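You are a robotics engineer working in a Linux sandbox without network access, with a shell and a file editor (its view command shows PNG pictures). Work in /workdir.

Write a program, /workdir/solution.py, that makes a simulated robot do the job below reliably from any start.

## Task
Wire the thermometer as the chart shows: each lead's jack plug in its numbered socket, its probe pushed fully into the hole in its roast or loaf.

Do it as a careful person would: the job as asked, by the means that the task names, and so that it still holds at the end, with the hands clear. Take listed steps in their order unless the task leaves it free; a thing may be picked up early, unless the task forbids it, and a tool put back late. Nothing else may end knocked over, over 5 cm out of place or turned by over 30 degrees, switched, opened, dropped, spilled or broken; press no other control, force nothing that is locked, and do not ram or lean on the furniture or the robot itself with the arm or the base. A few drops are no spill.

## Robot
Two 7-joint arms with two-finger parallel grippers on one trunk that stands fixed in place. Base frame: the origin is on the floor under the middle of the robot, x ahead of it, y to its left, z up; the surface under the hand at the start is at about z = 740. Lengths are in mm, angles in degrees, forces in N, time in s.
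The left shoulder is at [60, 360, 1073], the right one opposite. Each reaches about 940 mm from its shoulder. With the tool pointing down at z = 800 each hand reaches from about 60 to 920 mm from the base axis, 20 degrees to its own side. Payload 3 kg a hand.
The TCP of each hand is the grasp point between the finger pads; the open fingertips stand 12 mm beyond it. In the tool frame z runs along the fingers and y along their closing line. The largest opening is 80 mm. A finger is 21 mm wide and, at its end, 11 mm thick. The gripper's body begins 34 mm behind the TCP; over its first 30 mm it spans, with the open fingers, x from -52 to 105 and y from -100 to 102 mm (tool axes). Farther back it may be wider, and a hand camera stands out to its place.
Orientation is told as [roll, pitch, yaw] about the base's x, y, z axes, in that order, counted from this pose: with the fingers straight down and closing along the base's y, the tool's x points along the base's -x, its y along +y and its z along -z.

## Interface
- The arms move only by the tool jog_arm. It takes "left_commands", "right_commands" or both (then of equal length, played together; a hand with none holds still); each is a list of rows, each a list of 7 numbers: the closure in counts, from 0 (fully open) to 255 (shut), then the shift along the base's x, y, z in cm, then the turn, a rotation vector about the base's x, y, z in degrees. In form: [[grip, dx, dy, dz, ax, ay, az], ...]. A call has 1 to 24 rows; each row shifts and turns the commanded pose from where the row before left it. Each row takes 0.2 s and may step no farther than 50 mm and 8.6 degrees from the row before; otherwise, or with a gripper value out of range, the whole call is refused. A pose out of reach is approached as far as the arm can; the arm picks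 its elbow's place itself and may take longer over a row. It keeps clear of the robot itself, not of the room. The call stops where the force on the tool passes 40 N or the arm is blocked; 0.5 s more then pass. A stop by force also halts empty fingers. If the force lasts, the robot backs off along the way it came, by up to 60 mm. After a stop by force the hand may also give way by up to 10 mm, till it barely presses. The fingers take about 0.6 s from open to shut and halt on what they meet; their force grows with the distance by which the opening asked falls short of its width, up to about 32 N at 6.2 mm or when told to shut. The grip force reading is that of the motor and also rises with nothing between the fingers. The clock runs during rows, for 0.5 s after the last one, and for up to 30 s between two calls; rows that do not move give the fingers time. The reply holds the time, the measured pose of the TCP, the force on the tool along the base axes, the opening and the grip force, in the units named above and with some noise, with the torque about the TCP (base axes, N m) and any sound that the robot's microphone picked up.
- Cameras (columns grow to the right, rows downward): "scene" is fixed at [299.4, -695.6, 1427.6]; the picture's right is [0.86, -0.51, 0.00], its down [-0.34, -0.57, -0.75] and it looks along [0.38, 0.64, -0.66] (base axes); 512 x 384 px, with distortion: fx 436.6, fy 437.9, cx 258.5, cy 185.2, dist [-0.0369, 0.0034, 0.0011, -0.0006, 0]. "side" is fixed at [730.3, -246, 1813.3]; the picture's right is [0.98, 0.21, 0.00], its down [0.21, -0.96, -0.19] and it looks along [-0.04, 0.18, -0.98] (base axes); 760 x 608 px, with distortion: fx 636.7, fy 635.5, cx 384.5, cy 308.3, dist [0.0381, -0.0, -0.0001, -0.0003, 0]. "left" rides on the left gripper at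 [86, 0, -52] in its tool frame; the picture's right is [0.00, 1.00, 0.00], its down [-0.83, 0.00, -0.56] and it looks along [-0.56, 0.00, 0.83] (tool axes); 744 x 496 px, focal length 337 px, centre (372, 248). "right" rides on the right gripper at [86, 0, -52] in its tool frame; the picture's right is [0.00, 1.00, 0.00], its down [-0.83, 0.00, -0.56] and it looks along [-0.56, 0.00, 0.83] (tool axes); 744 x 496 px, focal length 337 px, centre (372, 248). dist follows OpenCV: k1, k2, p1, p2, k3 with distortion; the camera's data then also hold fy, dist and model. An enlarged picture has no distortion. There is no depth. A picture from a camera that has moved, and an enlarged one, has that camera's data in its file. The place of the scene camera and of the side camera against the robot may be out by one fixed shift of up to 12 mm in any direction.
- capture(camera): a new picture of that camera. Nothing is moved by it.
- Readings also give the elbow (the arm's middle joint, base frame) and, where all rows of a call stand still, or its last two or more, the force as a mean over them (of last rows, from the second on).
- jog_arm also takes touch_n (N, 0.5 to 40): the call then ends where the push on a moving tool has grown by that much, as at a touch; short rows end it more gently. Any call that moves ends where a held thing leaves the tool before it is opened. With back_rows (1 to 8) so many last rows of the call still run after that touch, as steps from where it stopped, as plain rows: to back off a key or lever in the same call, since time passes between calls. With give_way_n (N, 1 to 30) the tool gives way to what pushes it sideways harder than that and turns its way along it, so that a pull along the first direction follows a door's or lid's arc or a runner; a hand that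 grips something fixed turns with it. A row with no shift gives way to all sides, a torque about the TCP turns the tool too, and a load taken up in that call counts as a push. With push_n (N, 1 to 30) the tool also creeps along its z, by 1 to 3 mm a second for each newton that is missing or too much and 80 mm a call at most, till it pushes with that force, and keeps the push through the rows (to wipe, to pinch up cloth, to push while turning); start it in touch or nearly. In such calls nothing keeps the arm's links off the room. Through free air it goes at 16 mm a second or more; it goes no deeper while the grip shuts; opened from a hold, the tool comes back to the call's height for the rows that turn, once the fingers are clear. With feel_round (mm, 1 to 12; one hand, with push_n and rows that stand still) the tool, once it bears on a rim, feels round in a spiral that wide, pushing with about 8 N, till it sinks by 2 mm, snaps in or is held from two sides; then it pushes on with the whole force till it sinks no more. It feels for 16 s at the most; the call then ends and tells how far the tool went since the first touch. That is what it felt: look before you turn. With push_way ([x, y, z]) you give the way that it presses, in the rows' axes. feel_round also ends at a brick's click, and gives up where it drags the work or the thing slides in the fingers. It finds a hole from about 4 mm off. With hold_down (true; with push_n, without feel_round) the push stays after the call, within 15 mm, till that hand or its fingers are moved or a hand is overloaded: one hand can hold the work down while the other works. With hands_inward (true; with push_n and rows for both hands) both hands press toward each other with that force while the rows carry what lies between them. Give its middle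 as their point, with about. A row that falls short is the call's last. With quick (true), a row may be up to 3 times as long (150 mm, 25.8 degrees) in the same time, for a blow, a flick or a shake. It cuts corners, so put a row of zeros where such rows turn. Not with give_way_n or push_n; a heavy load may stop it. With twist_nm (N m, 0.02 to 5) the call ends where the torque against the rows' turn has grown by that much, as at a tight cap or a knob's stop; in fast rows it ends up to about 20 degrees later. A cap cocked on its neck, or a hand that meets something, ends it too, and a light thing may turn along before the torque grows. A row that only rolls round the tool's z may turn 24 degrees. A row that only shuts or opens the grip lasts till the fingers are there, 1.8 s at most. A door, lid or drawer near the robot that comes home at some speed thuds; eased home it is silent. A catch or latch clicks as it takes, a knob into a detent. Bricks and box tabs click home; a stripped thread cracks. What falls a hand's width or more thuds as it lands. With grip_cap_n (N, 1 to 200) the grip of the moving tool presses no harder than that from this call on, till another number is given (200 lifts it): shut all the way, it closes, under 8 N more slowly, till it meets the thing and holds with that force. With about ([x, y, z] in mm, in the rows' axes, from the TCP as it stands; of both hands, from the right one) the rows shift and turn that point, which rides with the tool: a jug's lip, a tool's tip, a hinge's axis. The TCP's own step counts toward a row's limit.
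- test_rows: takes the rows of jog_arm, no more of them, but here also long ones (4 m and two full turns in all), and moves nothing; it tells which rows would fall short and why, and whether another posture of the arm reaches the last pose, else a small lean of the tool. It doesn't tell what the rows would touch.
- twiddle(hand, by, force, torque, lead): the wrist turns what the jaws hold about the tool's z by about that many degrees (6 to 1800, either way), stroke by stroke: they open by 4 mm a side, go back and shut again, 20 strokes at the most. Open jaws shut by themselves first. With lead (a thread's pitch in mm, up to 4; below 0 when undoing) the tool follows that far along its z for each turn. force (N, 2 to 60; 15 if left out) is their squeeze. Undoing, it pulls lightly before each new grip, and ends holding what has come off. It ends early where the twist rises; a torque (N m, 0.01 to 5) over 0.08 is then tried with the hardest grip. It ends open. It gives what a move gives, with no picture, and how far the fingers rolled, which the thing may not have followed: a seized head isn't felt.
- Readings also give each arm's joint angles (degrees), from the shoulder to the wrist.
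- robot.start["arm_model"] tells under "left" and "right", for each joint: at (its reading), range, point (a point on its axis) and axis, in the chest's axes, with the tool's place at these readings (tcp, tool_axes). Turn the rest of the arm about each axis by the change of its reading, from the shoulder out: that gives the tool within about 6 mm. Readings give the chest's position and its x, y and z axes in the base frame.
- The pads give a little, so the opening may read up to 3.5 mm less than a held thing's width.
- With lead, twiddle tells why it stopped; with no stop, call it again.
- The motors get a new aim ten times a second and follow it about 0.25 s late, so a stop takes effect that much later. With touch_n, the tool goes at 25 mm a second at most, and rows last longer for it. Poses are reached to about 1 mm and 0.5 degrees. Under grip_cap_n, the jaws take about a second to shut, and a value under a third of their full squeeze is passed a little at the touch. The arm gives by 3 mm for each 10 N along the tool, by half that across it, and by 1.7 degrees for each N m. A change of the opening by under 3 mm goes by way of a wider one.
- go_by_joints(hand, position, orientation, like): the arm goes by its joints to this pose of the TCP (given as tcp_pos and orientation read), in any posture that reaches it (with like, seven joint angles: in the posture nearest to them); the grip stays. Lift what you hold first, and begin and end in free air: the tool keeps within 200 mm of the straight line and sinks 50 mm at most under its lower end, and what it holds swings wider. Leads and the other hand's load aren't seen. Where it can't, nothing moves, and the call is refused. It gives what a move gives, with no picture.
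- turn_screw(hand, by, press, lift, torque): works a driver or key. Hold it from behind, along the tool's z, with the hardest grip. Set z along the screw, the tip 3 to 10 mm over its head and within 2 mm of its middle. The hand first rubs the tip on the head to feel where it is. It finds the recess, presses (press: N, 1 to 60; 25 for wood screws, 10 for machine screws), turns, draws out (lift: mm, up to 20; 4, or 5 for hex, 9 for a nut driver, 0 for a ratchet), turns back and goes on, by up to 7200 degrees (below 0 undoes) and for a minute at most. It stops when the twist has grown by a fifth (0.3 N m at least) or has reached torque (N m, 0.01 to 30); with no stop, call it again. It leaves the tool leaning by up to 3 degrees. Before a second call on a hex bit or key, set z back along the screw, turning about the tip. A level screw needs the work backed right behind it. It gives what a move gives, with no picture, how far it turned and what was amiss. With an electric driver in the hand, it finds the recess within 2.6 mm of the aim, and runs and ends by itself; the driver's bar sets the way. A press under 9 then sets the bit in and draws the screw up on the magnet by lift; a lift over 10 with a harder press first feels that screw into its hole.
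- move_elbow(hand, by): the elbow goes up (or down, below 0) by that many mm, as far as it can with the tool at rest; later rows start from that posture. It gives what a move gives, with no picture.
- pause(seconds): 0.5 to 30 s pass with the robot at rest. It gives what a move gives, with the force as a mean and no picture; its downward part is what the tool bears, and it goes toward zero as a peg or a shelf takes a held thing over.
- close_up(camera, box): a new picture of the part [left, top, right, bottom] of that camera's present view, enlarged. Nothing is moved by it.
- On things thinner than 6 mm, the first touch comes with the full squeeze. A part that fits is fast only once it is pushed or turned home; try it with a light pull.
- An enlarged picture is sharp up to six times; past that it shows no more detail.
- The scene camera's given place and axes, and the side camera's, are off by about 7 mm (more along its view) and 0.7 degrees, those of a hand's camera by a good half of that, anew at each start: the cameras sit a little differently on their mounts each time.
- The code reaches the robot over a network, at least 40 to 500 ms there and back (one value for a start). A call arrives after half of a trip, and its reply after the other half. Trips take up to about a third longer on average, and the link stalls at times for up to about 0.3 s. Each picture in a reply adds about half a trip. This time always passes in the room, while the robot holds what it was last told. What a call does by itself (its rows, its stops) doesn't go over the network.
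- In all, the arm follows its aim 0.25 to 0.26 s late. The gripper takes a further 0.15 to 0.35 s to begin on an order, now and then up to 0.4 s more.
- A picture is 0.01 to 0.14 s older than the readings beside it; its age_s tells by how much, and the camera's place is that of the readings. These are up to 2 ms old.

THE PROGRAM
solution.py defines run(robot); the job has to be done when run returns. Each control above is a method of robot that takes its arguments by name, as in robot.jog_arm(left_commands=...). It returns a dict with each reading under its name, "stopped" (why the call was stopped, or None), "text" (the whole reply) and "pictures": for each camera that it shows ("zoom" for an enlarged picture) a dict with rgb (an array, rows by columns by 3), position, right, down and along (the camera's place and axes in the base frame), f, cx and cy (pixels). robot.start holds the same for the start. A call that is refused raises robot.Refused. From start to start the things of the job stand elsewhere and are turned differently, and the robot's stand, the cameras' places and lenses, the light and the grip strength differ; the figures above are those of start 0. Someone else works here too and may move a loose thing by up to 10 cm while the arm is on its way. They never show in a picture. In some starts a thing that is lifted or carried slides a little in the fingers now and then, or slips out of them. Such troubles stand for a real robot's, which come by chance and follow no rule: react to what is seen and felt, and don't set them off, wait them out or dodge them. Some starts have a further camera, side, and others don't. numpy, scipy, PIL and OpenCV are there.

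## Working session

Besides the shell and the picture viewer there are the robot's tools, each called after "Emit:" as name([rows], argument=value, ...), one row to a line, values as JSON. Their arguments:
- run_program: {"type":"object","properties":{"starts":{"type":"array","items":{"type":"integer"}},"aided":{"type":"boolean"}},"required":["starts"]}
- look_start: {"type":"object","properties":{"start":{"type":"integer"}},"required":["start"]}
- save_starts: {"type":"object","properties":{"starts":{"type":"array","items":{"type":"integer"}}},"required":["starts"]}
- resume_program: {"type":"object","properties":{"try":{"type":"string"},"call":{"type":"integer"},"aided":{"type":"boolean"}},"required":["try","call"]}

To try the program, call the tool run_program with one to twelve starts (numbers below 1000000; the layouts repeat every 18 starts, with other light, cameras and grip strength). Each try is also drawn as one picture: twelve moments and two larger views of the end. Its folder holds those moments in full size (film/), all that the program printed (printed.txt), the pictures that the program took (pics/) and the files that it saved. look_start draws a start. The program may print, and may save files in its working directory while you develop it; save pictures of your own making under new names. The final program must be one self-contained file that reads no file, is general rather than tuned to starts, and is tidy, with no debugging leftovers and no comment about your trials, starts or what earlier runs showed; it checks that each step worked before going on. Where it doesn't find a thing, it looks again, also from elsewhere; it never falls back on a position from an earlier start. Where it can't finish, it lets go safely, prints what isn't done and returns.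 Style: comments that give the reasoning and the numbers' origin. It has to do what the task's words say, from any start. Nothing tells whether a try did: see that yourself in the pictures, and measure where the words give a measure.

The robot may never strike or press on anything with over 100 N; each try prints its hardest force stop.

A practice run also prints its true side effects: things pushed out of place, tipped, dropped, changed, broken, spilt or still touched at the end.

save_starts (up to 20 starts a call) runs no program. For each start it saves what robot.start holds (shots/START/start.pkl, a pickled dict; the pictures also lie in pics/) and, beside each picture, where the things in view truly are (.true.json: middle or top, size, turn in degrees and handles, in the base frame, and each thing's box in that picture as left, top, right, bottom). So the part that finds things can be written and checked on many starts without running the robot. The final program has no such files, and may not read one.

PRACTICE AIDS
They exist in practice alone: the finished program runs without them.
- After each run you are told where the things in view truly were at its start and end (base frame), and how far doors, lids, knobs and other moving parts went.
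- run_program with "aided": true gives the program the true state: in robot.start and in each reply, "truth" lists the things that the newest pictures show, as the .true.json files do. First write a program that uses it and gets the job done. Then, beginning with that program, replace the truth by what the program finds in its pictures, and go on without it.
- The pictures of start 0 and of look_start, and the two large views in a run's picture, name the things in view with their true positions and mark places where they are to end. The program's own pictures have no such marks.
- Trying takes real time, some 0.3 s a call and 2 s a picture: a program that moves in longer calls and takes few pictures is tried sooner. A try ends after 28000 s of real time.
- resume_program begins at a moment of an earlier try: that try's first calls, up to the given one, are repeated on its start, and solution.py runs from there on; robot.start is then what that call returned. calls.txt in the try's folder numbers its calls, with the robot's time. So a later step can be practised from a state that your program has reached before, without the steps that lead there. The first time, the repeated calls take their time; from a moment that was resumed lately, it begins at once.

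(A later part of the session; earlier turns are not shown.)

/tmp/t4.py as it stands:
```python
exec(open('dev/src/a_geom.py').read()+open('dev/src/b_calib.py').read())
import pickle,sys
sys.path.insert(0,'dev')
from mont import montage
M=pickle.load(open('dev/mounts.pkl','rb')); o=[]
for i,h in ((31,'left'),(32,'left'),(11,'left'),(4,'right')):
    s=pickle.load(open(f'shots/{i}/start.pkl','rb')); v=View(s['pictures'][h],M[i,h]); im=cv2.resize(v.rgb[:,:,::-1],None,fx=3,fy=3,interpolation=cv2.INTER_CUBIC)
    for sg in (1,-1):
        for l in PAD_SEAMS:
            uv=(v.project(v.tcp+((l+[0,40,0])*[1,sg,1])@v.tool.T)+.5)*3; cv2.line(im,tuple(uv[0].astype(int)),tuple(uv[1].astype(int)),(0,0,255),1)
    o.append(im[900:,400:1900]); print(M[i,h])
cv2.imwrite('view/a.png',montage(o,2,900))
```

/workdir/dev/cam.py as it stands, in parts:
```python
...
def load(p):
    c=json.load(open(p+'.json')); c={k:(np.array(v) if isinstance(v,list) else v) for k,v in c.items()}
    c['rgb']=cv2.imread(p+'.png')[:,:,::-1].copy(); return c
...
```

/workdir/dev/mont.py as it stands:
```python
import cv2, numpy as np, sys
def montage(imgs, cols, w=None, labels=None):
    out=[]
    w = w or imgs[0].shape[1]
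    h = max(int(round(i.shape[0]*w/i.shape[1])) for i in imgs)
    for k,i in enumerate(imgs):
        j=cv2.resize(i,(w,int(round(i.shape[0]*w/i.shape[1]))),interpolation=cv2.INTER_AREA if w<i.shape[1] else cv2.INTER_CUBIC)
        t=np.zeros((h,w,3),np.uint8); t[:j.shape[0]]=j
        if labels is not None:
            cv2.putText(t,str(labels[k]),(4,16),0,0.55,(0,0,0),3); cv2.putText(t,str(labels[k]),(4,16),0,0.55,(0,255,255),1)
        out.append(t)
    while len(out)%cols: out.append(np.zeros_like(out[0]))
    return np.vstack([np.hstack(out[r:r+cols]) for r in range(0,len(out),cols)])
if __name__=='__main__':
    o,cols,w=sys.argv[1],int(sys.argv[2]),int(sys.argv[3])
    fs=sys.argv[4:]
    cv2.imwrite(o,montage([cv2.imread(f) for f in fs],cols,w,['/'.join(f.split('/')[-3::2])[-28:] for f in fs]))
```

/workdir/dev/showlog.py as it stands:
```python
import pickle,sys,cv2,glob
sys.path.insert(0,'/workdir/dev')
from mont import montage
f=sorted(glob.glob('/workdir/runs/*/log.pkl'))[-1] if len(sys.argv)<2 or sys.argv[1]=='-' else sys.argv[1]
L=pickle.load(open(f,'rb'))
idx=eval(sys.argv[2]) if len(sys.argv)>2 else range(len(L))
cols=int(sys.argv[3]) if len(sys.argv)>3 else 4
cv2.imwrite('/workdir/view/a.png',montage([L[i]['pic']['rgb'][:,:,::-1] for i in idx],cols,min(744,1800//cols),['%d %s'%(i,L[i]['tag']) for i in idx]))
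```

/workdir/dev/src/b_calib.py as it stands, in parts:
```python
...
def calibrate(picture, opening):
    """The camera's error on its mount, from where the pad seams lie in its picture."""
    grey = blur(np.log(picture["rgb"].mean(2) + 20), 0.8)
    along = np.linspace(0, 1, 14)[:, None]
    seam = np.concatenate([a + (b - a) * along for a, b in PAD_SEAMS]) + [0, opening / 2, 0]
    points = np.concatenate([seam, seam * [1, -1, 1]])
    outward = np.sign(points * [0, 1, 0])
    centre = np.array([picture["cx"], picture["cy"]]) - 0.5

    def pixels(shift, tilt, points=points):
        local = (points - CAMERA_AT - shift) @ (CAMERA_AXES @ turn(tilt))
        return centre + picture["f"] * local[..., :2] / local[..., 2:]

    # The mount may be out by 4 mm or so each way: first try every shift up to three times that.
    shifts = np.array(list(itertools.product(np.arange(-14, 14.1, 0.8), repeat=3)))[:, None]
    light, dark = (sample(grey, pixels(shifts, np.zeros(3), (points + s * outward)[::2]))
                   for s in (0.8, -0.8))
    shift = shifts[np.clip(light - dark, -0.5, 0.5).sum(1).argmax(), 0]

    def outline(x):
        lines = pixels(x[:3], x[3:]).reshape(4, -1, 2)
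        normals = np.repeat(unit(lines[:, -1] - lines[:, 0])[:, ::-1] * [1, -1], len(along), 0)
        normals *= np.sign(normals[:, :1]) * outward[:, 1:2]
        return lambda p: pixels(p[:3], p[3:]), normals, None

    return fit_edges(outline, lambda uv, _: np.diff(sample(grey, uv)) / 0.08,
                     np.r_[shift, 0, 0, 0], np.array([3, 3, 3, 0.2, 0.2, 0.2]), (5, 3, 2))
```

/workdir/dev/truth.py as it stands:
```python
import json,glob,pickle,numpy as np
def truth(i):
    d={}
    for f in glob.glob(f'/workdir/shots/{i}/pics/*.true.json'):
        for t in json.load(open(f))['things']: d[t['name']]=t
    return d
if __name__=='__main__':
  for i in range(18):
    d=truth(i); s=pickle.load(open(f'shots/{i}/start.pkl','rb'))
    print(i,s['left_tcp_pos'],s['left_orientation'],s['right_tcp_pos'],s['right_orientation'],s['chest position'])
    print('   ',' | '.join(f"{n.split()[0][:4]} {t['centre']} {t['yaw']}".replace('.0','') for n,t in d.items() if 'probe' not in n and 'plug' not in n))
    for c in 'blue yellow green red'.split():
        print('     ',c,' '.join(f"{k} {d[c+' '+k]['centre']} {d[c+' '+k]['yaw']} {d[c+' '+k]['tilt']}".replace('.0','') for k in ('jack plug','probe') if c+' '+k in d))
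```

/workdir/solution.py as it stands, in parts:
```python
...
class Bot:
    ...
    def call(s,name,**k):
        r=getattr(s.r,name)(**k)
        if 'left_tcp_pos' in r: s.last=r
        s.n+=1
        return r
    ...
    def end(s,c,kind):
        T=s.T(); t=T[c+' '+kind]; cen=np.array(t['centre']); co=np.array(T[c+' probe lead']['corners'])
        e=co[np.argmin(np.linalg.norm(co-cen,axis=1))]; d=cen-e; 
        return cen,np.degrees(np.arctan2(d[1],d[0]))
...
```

View /workdir/view/a.png

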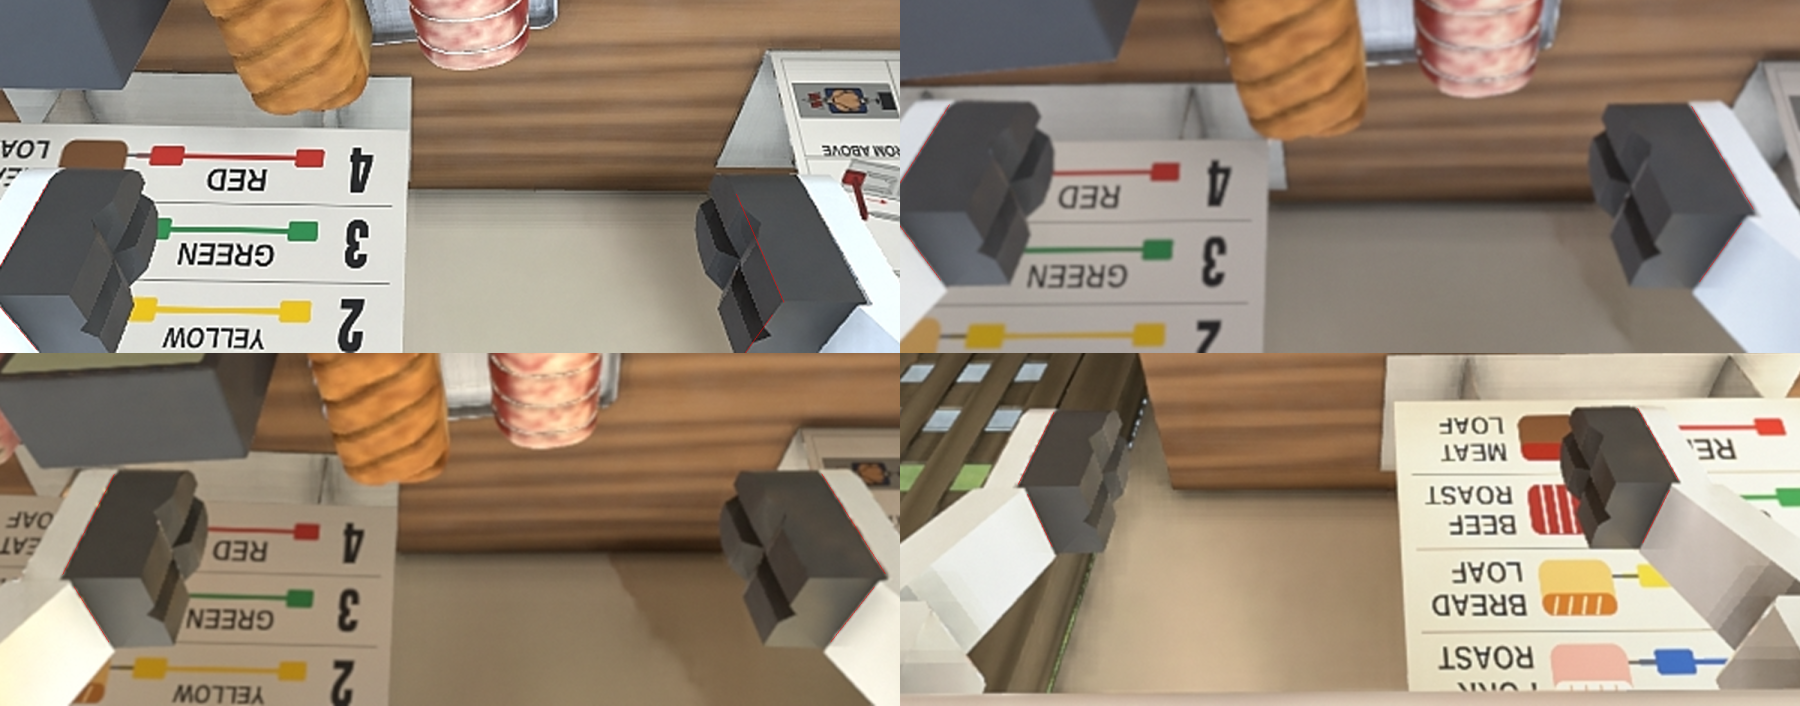

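```bash
cd /workdir && python3 - <<'E'
s=open('dev/src/b_calib.py').read()
a=s.index("    # The mount may be out"); b=s.index("    def outline(x)")
s=s[:a]+'''    # The mount is out by about 2.5 mm across the view and 5 mm along it: first try every
    # shift up to four or five times that.
    across, ahead = np.arange(-10, 10.1, 0.7), np.arange(-25, 25.1, 1.4)
    shifts = np.array(list(itertools.product(across, across, ahead)))[:, None] @ CAMERA_AXES.T
    light, dark = (sample(grey, pixels(shifts, np.zeros(3), (points + s * outward)[::2]))
                   for s in (0.8, -0.8))
    shift = shifts[np.clip(light - dark, -1, 1).sum(1).argmax(), 0]

'''+s[b:]
open('dev/src/b_calib.py','w').write(s)
E
python3 /tmp/t3.py | head -3; python3 /tmp/t4.py
```

```text
[-0.43 -0.33 -0.31 -0.    0.01  0.01] [3.27 2.35 4.22 0.05 0.1  0.2 ]
table 72 [163.91 121.05  87.86] abs [[0.22, 0.28, 0.34], [-0.39, -0.3, -0.21], [4.68, 4.87, 5.06]] rel [[0.0, 0.0, 0.0], [0.0, 0.0, 0.0], [0.0, 0.0, 0.0]]
white 72 [225.29 220.62 215.41] abs [[-0.06, 0.02, 0.06], [-0.09, -0.01, 0.03], [5.25, 5.44, 5.55]] rel [[-0.29, -0.27, -0.22], [0.19, 0.29, 0.37], [0.45, 0.55, 0.68]]
[-3.84649206  0.55339572 15.92691477  0.13192375 -0.21286652 -0.30416315]
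[-10.91340098   1.30023369  10.22253984   0.03778402  -0.08116184
  -0.09306236]
[-5.79238421 -5.34443226  9.01771346 -0.02242528  0.01363308  0.03228486]
[ 0.53867577 -2.83635839 -8.34884923  0.02505711  0.10763766  0.32769995]
```

```bash
cd /workdir && python3 - <<'E'
import sys; sys.path.insert(0,'dev')
from truth import truth
import numpy as np, json, glob
T=truth(0)
for n,t in T.items(): print(n,{k:v for k,v in t.items() if k not in('name','corners','box')})
Ls={'pork roast':165,'meat loaf':170,'bread loaf':175,'beef roast':160}
for i in range(18):
    T=truth(i); tins={tuple(t['centre']):t for f in glob.glob(f'shots/{i}/pics/*.true.json') for t in json.load(open(f))['things'] if 'tin' in t['name']}
    o=[]
    for a,b in (('beef roast','bread loaf'),('pork roast','meat loaf')):
        H=[np.array(T[n]['centre'][:2])-Ls[n]/2*np.array([np.cos(np.radians(T[n]['yaw'])),np.sin(np.radians(T[n]['yaw']))]) for n in (a,b)]
        d=H[0]-H[1]; tin=min(tins.values(),key=lambda t:abs(t['centre'][1]-H[0][1]))
        o.append(f"{T[a]['yaw']:4.0f} {T[b]['yaw']:4.0f} tin {tin['yaw']:4.0f} line {np.degrees(np.arctan2(-d[0],d[1])):5.1f} d {np.linalg.norm(d):.0f} {H[0].round()} {H[1].round()}")
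    print(i,' | '.join(o),T['grey thermometer']['centre'],T['grey thermometer']['yaw'])
E
python3 dev/showlog.py runs/010_start3/log.pkl "range(0,12)" 4
```

```text
blue probe lead {'centre': [671.0, -105.0, 742.0], 'top_z': 746.0}
blue jack plug {'centre': [672.0, 166.0, 746.0], 'size': [12.0, 12.0, 50.0], 'yaw': -179.0, 'tilt': 90, 'foot_top_z': [740.0, 752.0]}
blue probe {'centre': [675.0, -400.0, 747.0], 'size': [14.0, 14.0, 100.0], 'yaw': -1.0, 'tilt': 90, 'foot_top_z': [740.0, 754.0]}
yellow probe lead {'centre': [606.0, 49.0, 743.0], 'top_z': 747.0}
yellow jack plug {'centre': [569.0, -219.0, 746.0], 'size': [12.0, 12.0, 50.0], 'yaw': -103.0, 'tilt': 89, 'foot_top_z': [740.0, 753.0]}
yellow probe {'centre': [647.0, 342.0, 747.0], 'size': [14.0, 14.0, 100.0], 'yaw': -9.0, 'tilt': 90, 'foot_top_z': [740.0, 754.0]}
green probe lead {'centre': [662.0, -2.0, 744.0], 'top_z': 746.0}
green jack plug {'centre': [693.0, -263.0, 746.0], 'size': [12.0, 12.0, 50.0], 'yaw': 169.0, 'tilt': 90, 'foot_top_z': [740.0, 752.0]}
green probe {'centre': [599.0, 286.0, 747.0], 'size': [14.0, 14.0, 100.0], 'yaw': 3.0, 'tilt': 90, 'foot_top_z': [740.0, 754.0]}
red probe lead {'centre': [565.0, -77.0, 742.0], 'top_z': 746.0}
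red jack plug {'centre': [543.0, 194.0, 746.0], 'size': [12.0, 12.0, 50.0], 'yaw': -174.0, 'tilt': 90, 'foot_top_z': [740.0, 752.0]}
red probe {'centre': [588.0, -372.0, 747.0], 'size': [14.0, 14.0, 100.0], 'yaw': 4.0, 'tilt': 90, 'foot_top_z': [740.0, 754.0]}
pork roast {'centre': [854.0, -252.0, 782.0], 'size': [110.0, 165.0, 77.0], 'yaw': -101.0, 'tilt': 0, 'foot_top_z': [744.0, 821.0]}
meat loaf {'centre': [830.0, -390.0, 780.0], 'size': [102.0, 170.0, 73.0], 'yaw': -101.0, 'tilt': 0, 'foot_top_z': [744.0, 817.0]}
roasting tin {'centre': [843.0, -321.0, 749.0], 'size': [290.0, 200.0, 18.0], 'yaw': -101.0, 'tilt': 0, 'foot_top_z': [740.0, 758.0]}
grey thermometer {'centre': [813.0, -40.0, 804.0], 'size': [170.0, 100.0, 128.0], 'yaw': -90.0, 'tilt': 0, 'foot_top_z': [740.0, 868.0]}Traceback (most recent call last):
  File "<stdin>", line 11, in <module>
KeyError: 'beef roast'
```

View /workdir/view/a.png

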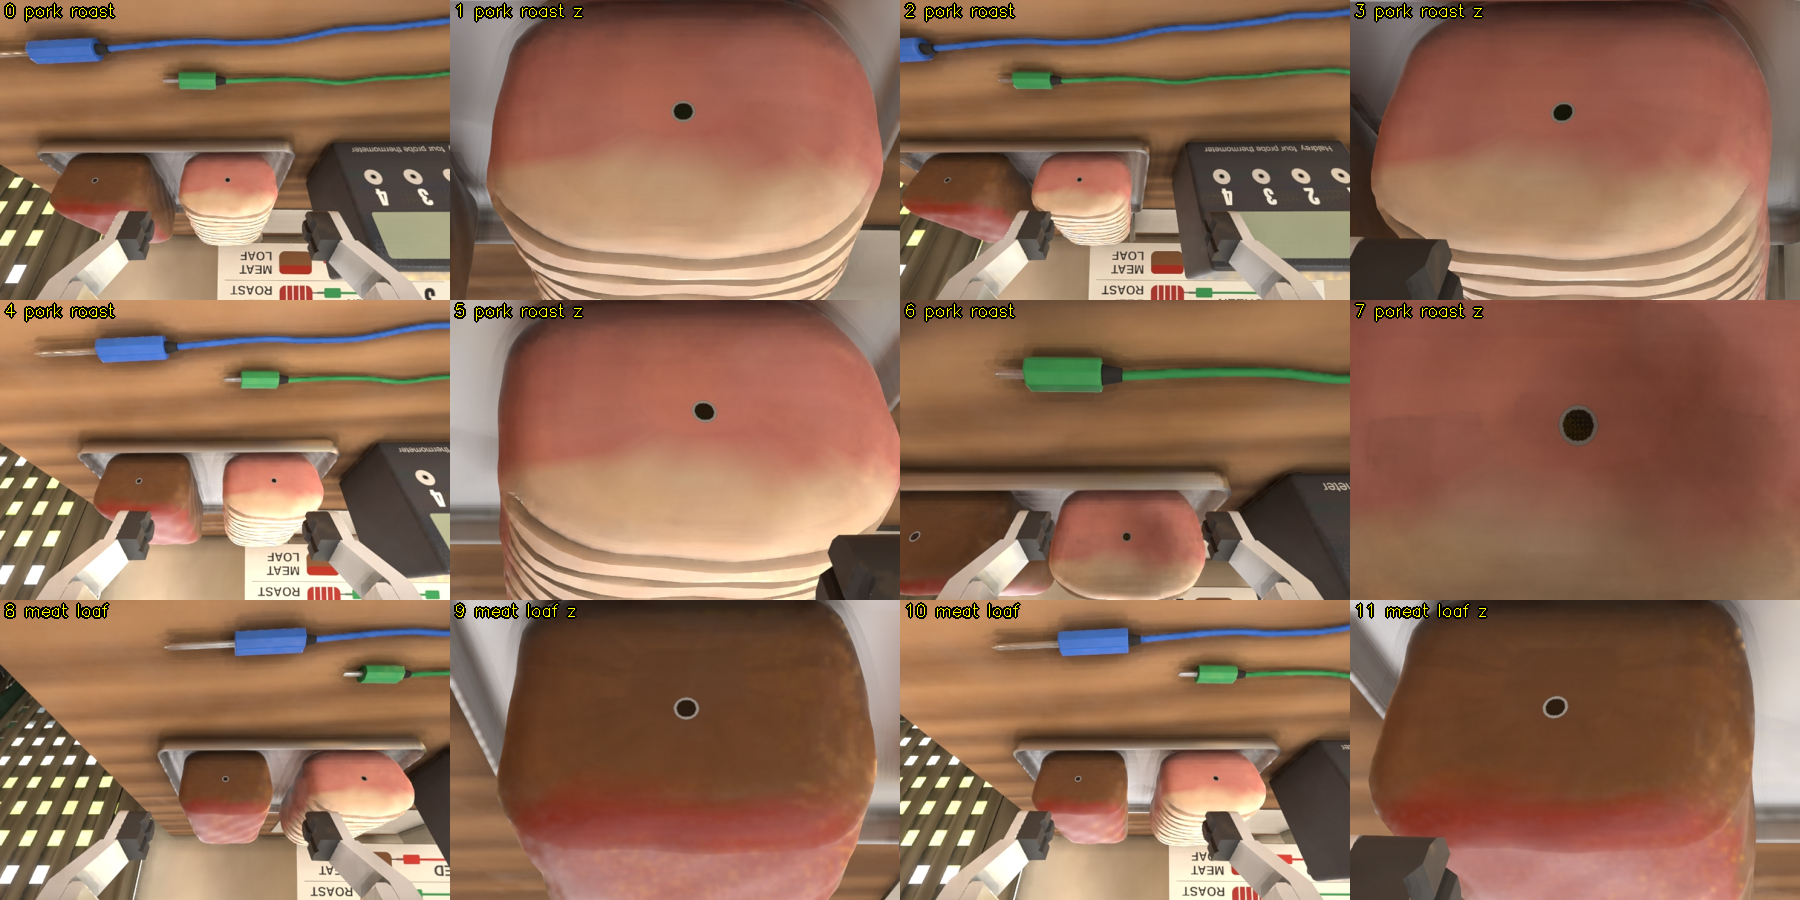

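```bash
cd /workdir && python3 - <<'E'
import sys; sys.path.insert(0,'dev')
from truth import truth
import numpy as np, json, glob
Ls={'pork roast':165,'meat loaf':170,'bread loaf':175,'beef roast':160}
for i in range(18):
    T={**truth(i),**truth(i+18)}
    o=[]
    for a,b in (('beef roast','bread loaf'),('pork roast','meat loaf')):
        if a not in T or b not in T: o.append('-'); continue
        Y=[(T[n]['yaw']+90+90)%180-90 for n in (a,b)]
        H=[np.array(T[n]['centre'][:2])-Ls[n]/2*np.array([np.cos(np.radians(y)),np.sin(np.radians(y))]) for n,y in zip((a,b),Y)]
        d=H[0]-H[1]
        o.append(f"{Y[0]:4.0f} {Y[1]:4.0f} line {np.degrees(np.arctan2(-d[0],d[1])):5.1f} d {np.linalg.norm(d):.0f} {H[0].round()} {H[1].round()}")
    print(i,' | '.join(o),T['grey thermometer']['centre'],T['grey thermometer']['yaw'])
E
cat runs/020_start13/printed.txt | tail -5; ls runs/020_start13
```

```text
0    6    6 line   5.9 d 141 [766. 295.] [781. 155.] |  -11  -11 line -10.9 d 140 [ 773. -236.] [ 747. -374.] [813.0, -40.0, 804.0] -90.0
1   -1   -1 line  -0.6 d 140 [755. 333.] [754. 194.] |    2    2 line   2.2 d 140 [ 766. -188.] [ 771. -328.] [787.0, 9.0, 804.0] -83.0
14 move [660.9 226.9 807.9] left [660.6, 226.2, 807.2] [-0.1, -22.0, 82.8] F [0.1, 0.7, -0.7] w 11.0 25.0  
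   INHAND fwd 13.7 lat 1.4 up -10.2 tilt 89
16 move [690.  30. 810.] left [688.5, 29.8, 811.3] [0.2, -22.3, -0.2] F [0.2, 0.2, 0.3] w 11.0 24.9  
   INHAND fwd 13.4 lat -0.8 up -11.3 tilt 89
   INHAND fwd 13.3 lat -0.9 up -11.5 tilt 89
calls.txt
film
film.png
log.pkl
pics
printed.txt
solution.pyTraceback (most recent call last):
  File "<stdin>", line 14, in <module>
KeyError: 'grey thermometer'
```

```bash
cd /workdir && python3 - <<'E'
import sys; sys.path.insert(0,'dev')
from truth import truth
import numpy as np, json, glob
Ls={'pork roast':165,'meat loaf':170,'bread loaf':175,'beef roast':160}
for i in range(18):
    T={**truth(i),**truth(i+18)}
    o=[]
    for a,b in (('beef roast','bread loaf'),('pork roast','meat loaf')):
        if a not in T or b not in T: o.append('-'); continue
        Y=[(T[n]['yaw']+90+90)%180-90 for n in (a,b)]
        H=[np.array(T[n]['centre'][:2])-Ls[n]/2*np.array([np.cos(np.radians(y)),np.sin(np.radians(y))]) for n,y in zip((a,b),Y)]
        d=H[0]-H[1]
        o.append(f"{Y[0]:4.0f} {Y[1]:4.0f} line {np.degrees(np.arctan2(-d[0],d[1])):5.1f} d {np.linalg.norm(d):.0f} {H[0].round()} {H[1].round()}")
    t=T.get('grey thermometer',{})
    print(i,' | '.join(o),t.get('centre'),t.get('yaw'))
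E
```

```text
0    6    6 line   5.9 d 141 [766. 295.] [781. 155.] |  -11  -11 line -10.9 d 140 [ 773. -236.] [ 747. -374.] [813.0, -40.0, 804.0] -90.0
1   -1   -1 line  -0.6 d 140 [755. 333.] [754. 194.] |    2    2 line   2.2 d 140 [ 766. -188.] [ 771. -328.] [787.0, 9.0, 804.0] -83.0
2 - |    3    3 line   2.7 d 140 [ 750. -139.] [ 756. -279.] None None
3    4    4 line   3.5 d 141 [746. 342.] [755. 202.] | - [813.0, 10.0, 804.0] -90.0
4 - |   -7   -7 line  -6.4 d 140 [753. -81.] [ 738. -220.] [804.0, 108.0, 804.0] -92.0
5    8    8 line   8.0 d 140 [765. 346.] [784. 207.] |    3    3 line   3.5 d 140 [ 738. -186.] [ 746. -326.] [813.0, 10.0, 804.0] -90.0
6    5    5 line   4.7 d 140 [754. 331.] [766. 191.] |    2    2 line   2.2 d 140 [ 748. -176.] [ 753. -316.] [815.0, 8.0, 804.0] -91.0
7    0    0 line  -0.6 d 140 [740. 347.] [738. 207.] | - [813.0, 10.0, 804.0] -90.0
8   -4   -4 line  -4.3 d 140 [765. 297.] [755. 157.] |    6    6 line   6.0 d 139 [ 767. -236.] [ 781. -374.] [826.0, -36.0, 804.0] -85.0
9 - |   -6   -6 line  -6.4 d 140 [ 775. -184.] [ 759. -323.] [831.0, 20.0, 804.0] -78.0
10    0    0 line  -0.6 d 140 [739. 384.] [738. 244.] |    0    0 line   0.2 d 140 [ 738. -126.] [ 738. -266.] None None
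11    6    6 line   6.4 d 140 [738. 338.] [754. 199.] |   -9   -9 line  -8.8 d 140 [ 777. -181.] [ 755. -320.] [809.0, 17.0, 804.0] -86.0
12    0    0 line   0.2 d 140 [759. 227.] [760.  87.] | - [813.0, -90.0, 804.0] -90.0
13    9    9 line   8.4 d 141 [746. 326.] [767. 187.] |   -4   -4 line  -4.3 d 139 [ 766. -176.] [ 755. -315.] None None
14    7    7 line   6.7 d 141 [758. 289.] [774. 149.] | - [785.0, -36.0, 804.0] -83.0
15 - |   -4   -4 line  -3.9 d 140 [756. -78.] [ 746. -218.] [813.0, 110.0, 804.0] -90.0
16    5    5 line   4.7 d 140 [751. 345.] [763. 205.] |   -3   -3 line  -3.5 d 140 [ 754. -172.] [ 745. -312.] None None
17   -2   -2 line  -1.8 d 140 [784. 337.] [780. 197.] | - [797.0, 13.0, 804.0] -90.0
```

```bash
cd /workdir && cat > dev/src/e_robot.py <<'E'


# ----------------------------------------------------------------------------- the robot

def tool_pose(yaw, lean, roll=0.0):
    """The tool's axes with the fingers leaning ahead by `lean` toward the heading `yaw`,
    rolled about that heading.  The camera then looks along the heading from behind."""
    return frame(yaw, 0, roll) @ frame(0, lean) @ FINGERS_DOWN


class Hand:
    """One arm with its gripper and camera."""

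    def __init__(self, robot, name, latest):
        self.robot, self.name, self.latest = robot, name, latest
        self.mount = np.zeros(6)
        self.grip = self.counts(self.opening)

    def read(self, key):
        return self.latest[f"{self.name}_{key}"]

    @property
    def tcp(self):
        return np.array(self.read("tcp_pos"), float)

    @property
    def tool(self):
        return Rotation.from_euler("xyz", self.read("orientation"), degrees=True).as_matrix() @ FINGERS_DOWN

    @property
    def opening(self):
        return float(self.read("gripper_width"))

    @staticmethod
    def counts(opening):
        return int(np.clip(round(255 * (1 - opening / 80)), 0, 255))

    def play(self, steps, **options):
        """Send steps [dx, dy, dz (mm), turn (degrees)]; the reply of the last call."""
        rows = [[self.grip, *(float(v) / 10 for v in s[:3]), *map(float, s[3:])] for s in steps]
        heard = []
        for first in range(0, len(rows), 24):
            reply = self.robot.jog_arm(**{self.name + "_commands": rows[first:first + 24]}, **options)
            self.latest.update(reply)
            heard.append(str(reply.get("heard") or ""))
            if reply["stopped"]:
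                break
        return dict(reply, heard=" ".join(heard))

    def shift(self, by, rotation=(0, 0, 0), step=45.0, settle=0, **options):
        """A straight move from where the hand is.  Long moves ease in and out, since the
        arm lags behind its aim and would otherwise still be swinging at the end."""
        whole = np.r_[by, rotation].astype(float)
        rows = max(np.linalg.norm(whole[:3]) / step, np.linalg.norm(whole[3:]) / min(8.0, step / 3), 1e-6)
        if rows <= 1 or step < 5:
            shares = np.ones(int(np.ceil(rows)))
        else:
            shares = np.r_[0.5, np.ones(int(np.ceil(rows - 1))), 0.5, 0.2]
        steps = np.outer(shares / shares.sum(), whole)
        return self.play(list(steps) + [np.zeros(6)] * settle, **options)

    def go(self, position, tool=None, **options):
        rotation = (0, 0, 0) if tool is None else turn_between(self.tool, tool)
        return self.shift(position - self.tcp, rotation, **options)

    def open_to(self, opening, **options):
        self.grip = self.counts(opening)
        return self.play([np.zeros(6)] * 2, **options)

    def picture(self, box=None):
        if box is None:
            reply = self.robot.capture(camera=self.name)
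        else:
            reply = self.robot.close_up(camera=self.name, box=[int(round(v)) for v in box])
        return next(iter(reply["pictures"].values()))

    def look(self, box=None):
        return View(self.picture(box), self.mount)
E
cat > dev/x1.py <<'E'

import pickle
def run(robot):
    latest=dict(robot.start); H={h:Hand(robot,h,latest) for h in HANDS}; log={}
    T={}
    def keep(tag,h,box=None):
        r=robot.capture(camera=h) if box is None else robot.close_up(camera=h,box=box)
        log[tag]=(h,next(iter(r['pictures'].values()))); T.update({t['name']:t for t in r['truth']})
    def cam(h,p,pitch):
        R=tool_pose(0,-pitch); r=H[h].go(np.array(p,float)-R@CAMERA_AT,R,settle=1); print(h,p,r['stopped'],H[h].tcp,'reach' in r['text'])
    for h in HANDS: keep('cal '+h,h,[150,240,594,496])
    for h in HANDS: cam(h,[570,SIDE[h]*280,1070],12)
    for h in HANDS: keep('first '+h,h)
    y0=T['grey thermometer']['centre'][1]
    for h in HANDS: cam(h,[570,y0+SIDE[h]*280,1070],12)
    for h in HANDS: keep('survey '+h,h)
    for h in HANDS:
        cam(h,[540,y0+SIDE[h]*265,930],-15); keep('tin '+h,h); keep('tinz '+h,h,[186,150,558,398])
    cam('right',[570,y0-280,1070],12)
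    cam('left',[540,y0,930],-15); keep('therm','left')
    cam('left',[600,y0,1180],-32); keep('chart','left')
    pickle.dump((log,T),open('log.pkl','wb'))
E
cat dev/src/a_geom.py dev/src/b_calib.py dev/src/e_robot.py dev/x1.py > solution.py
```

```text
(no output)
```

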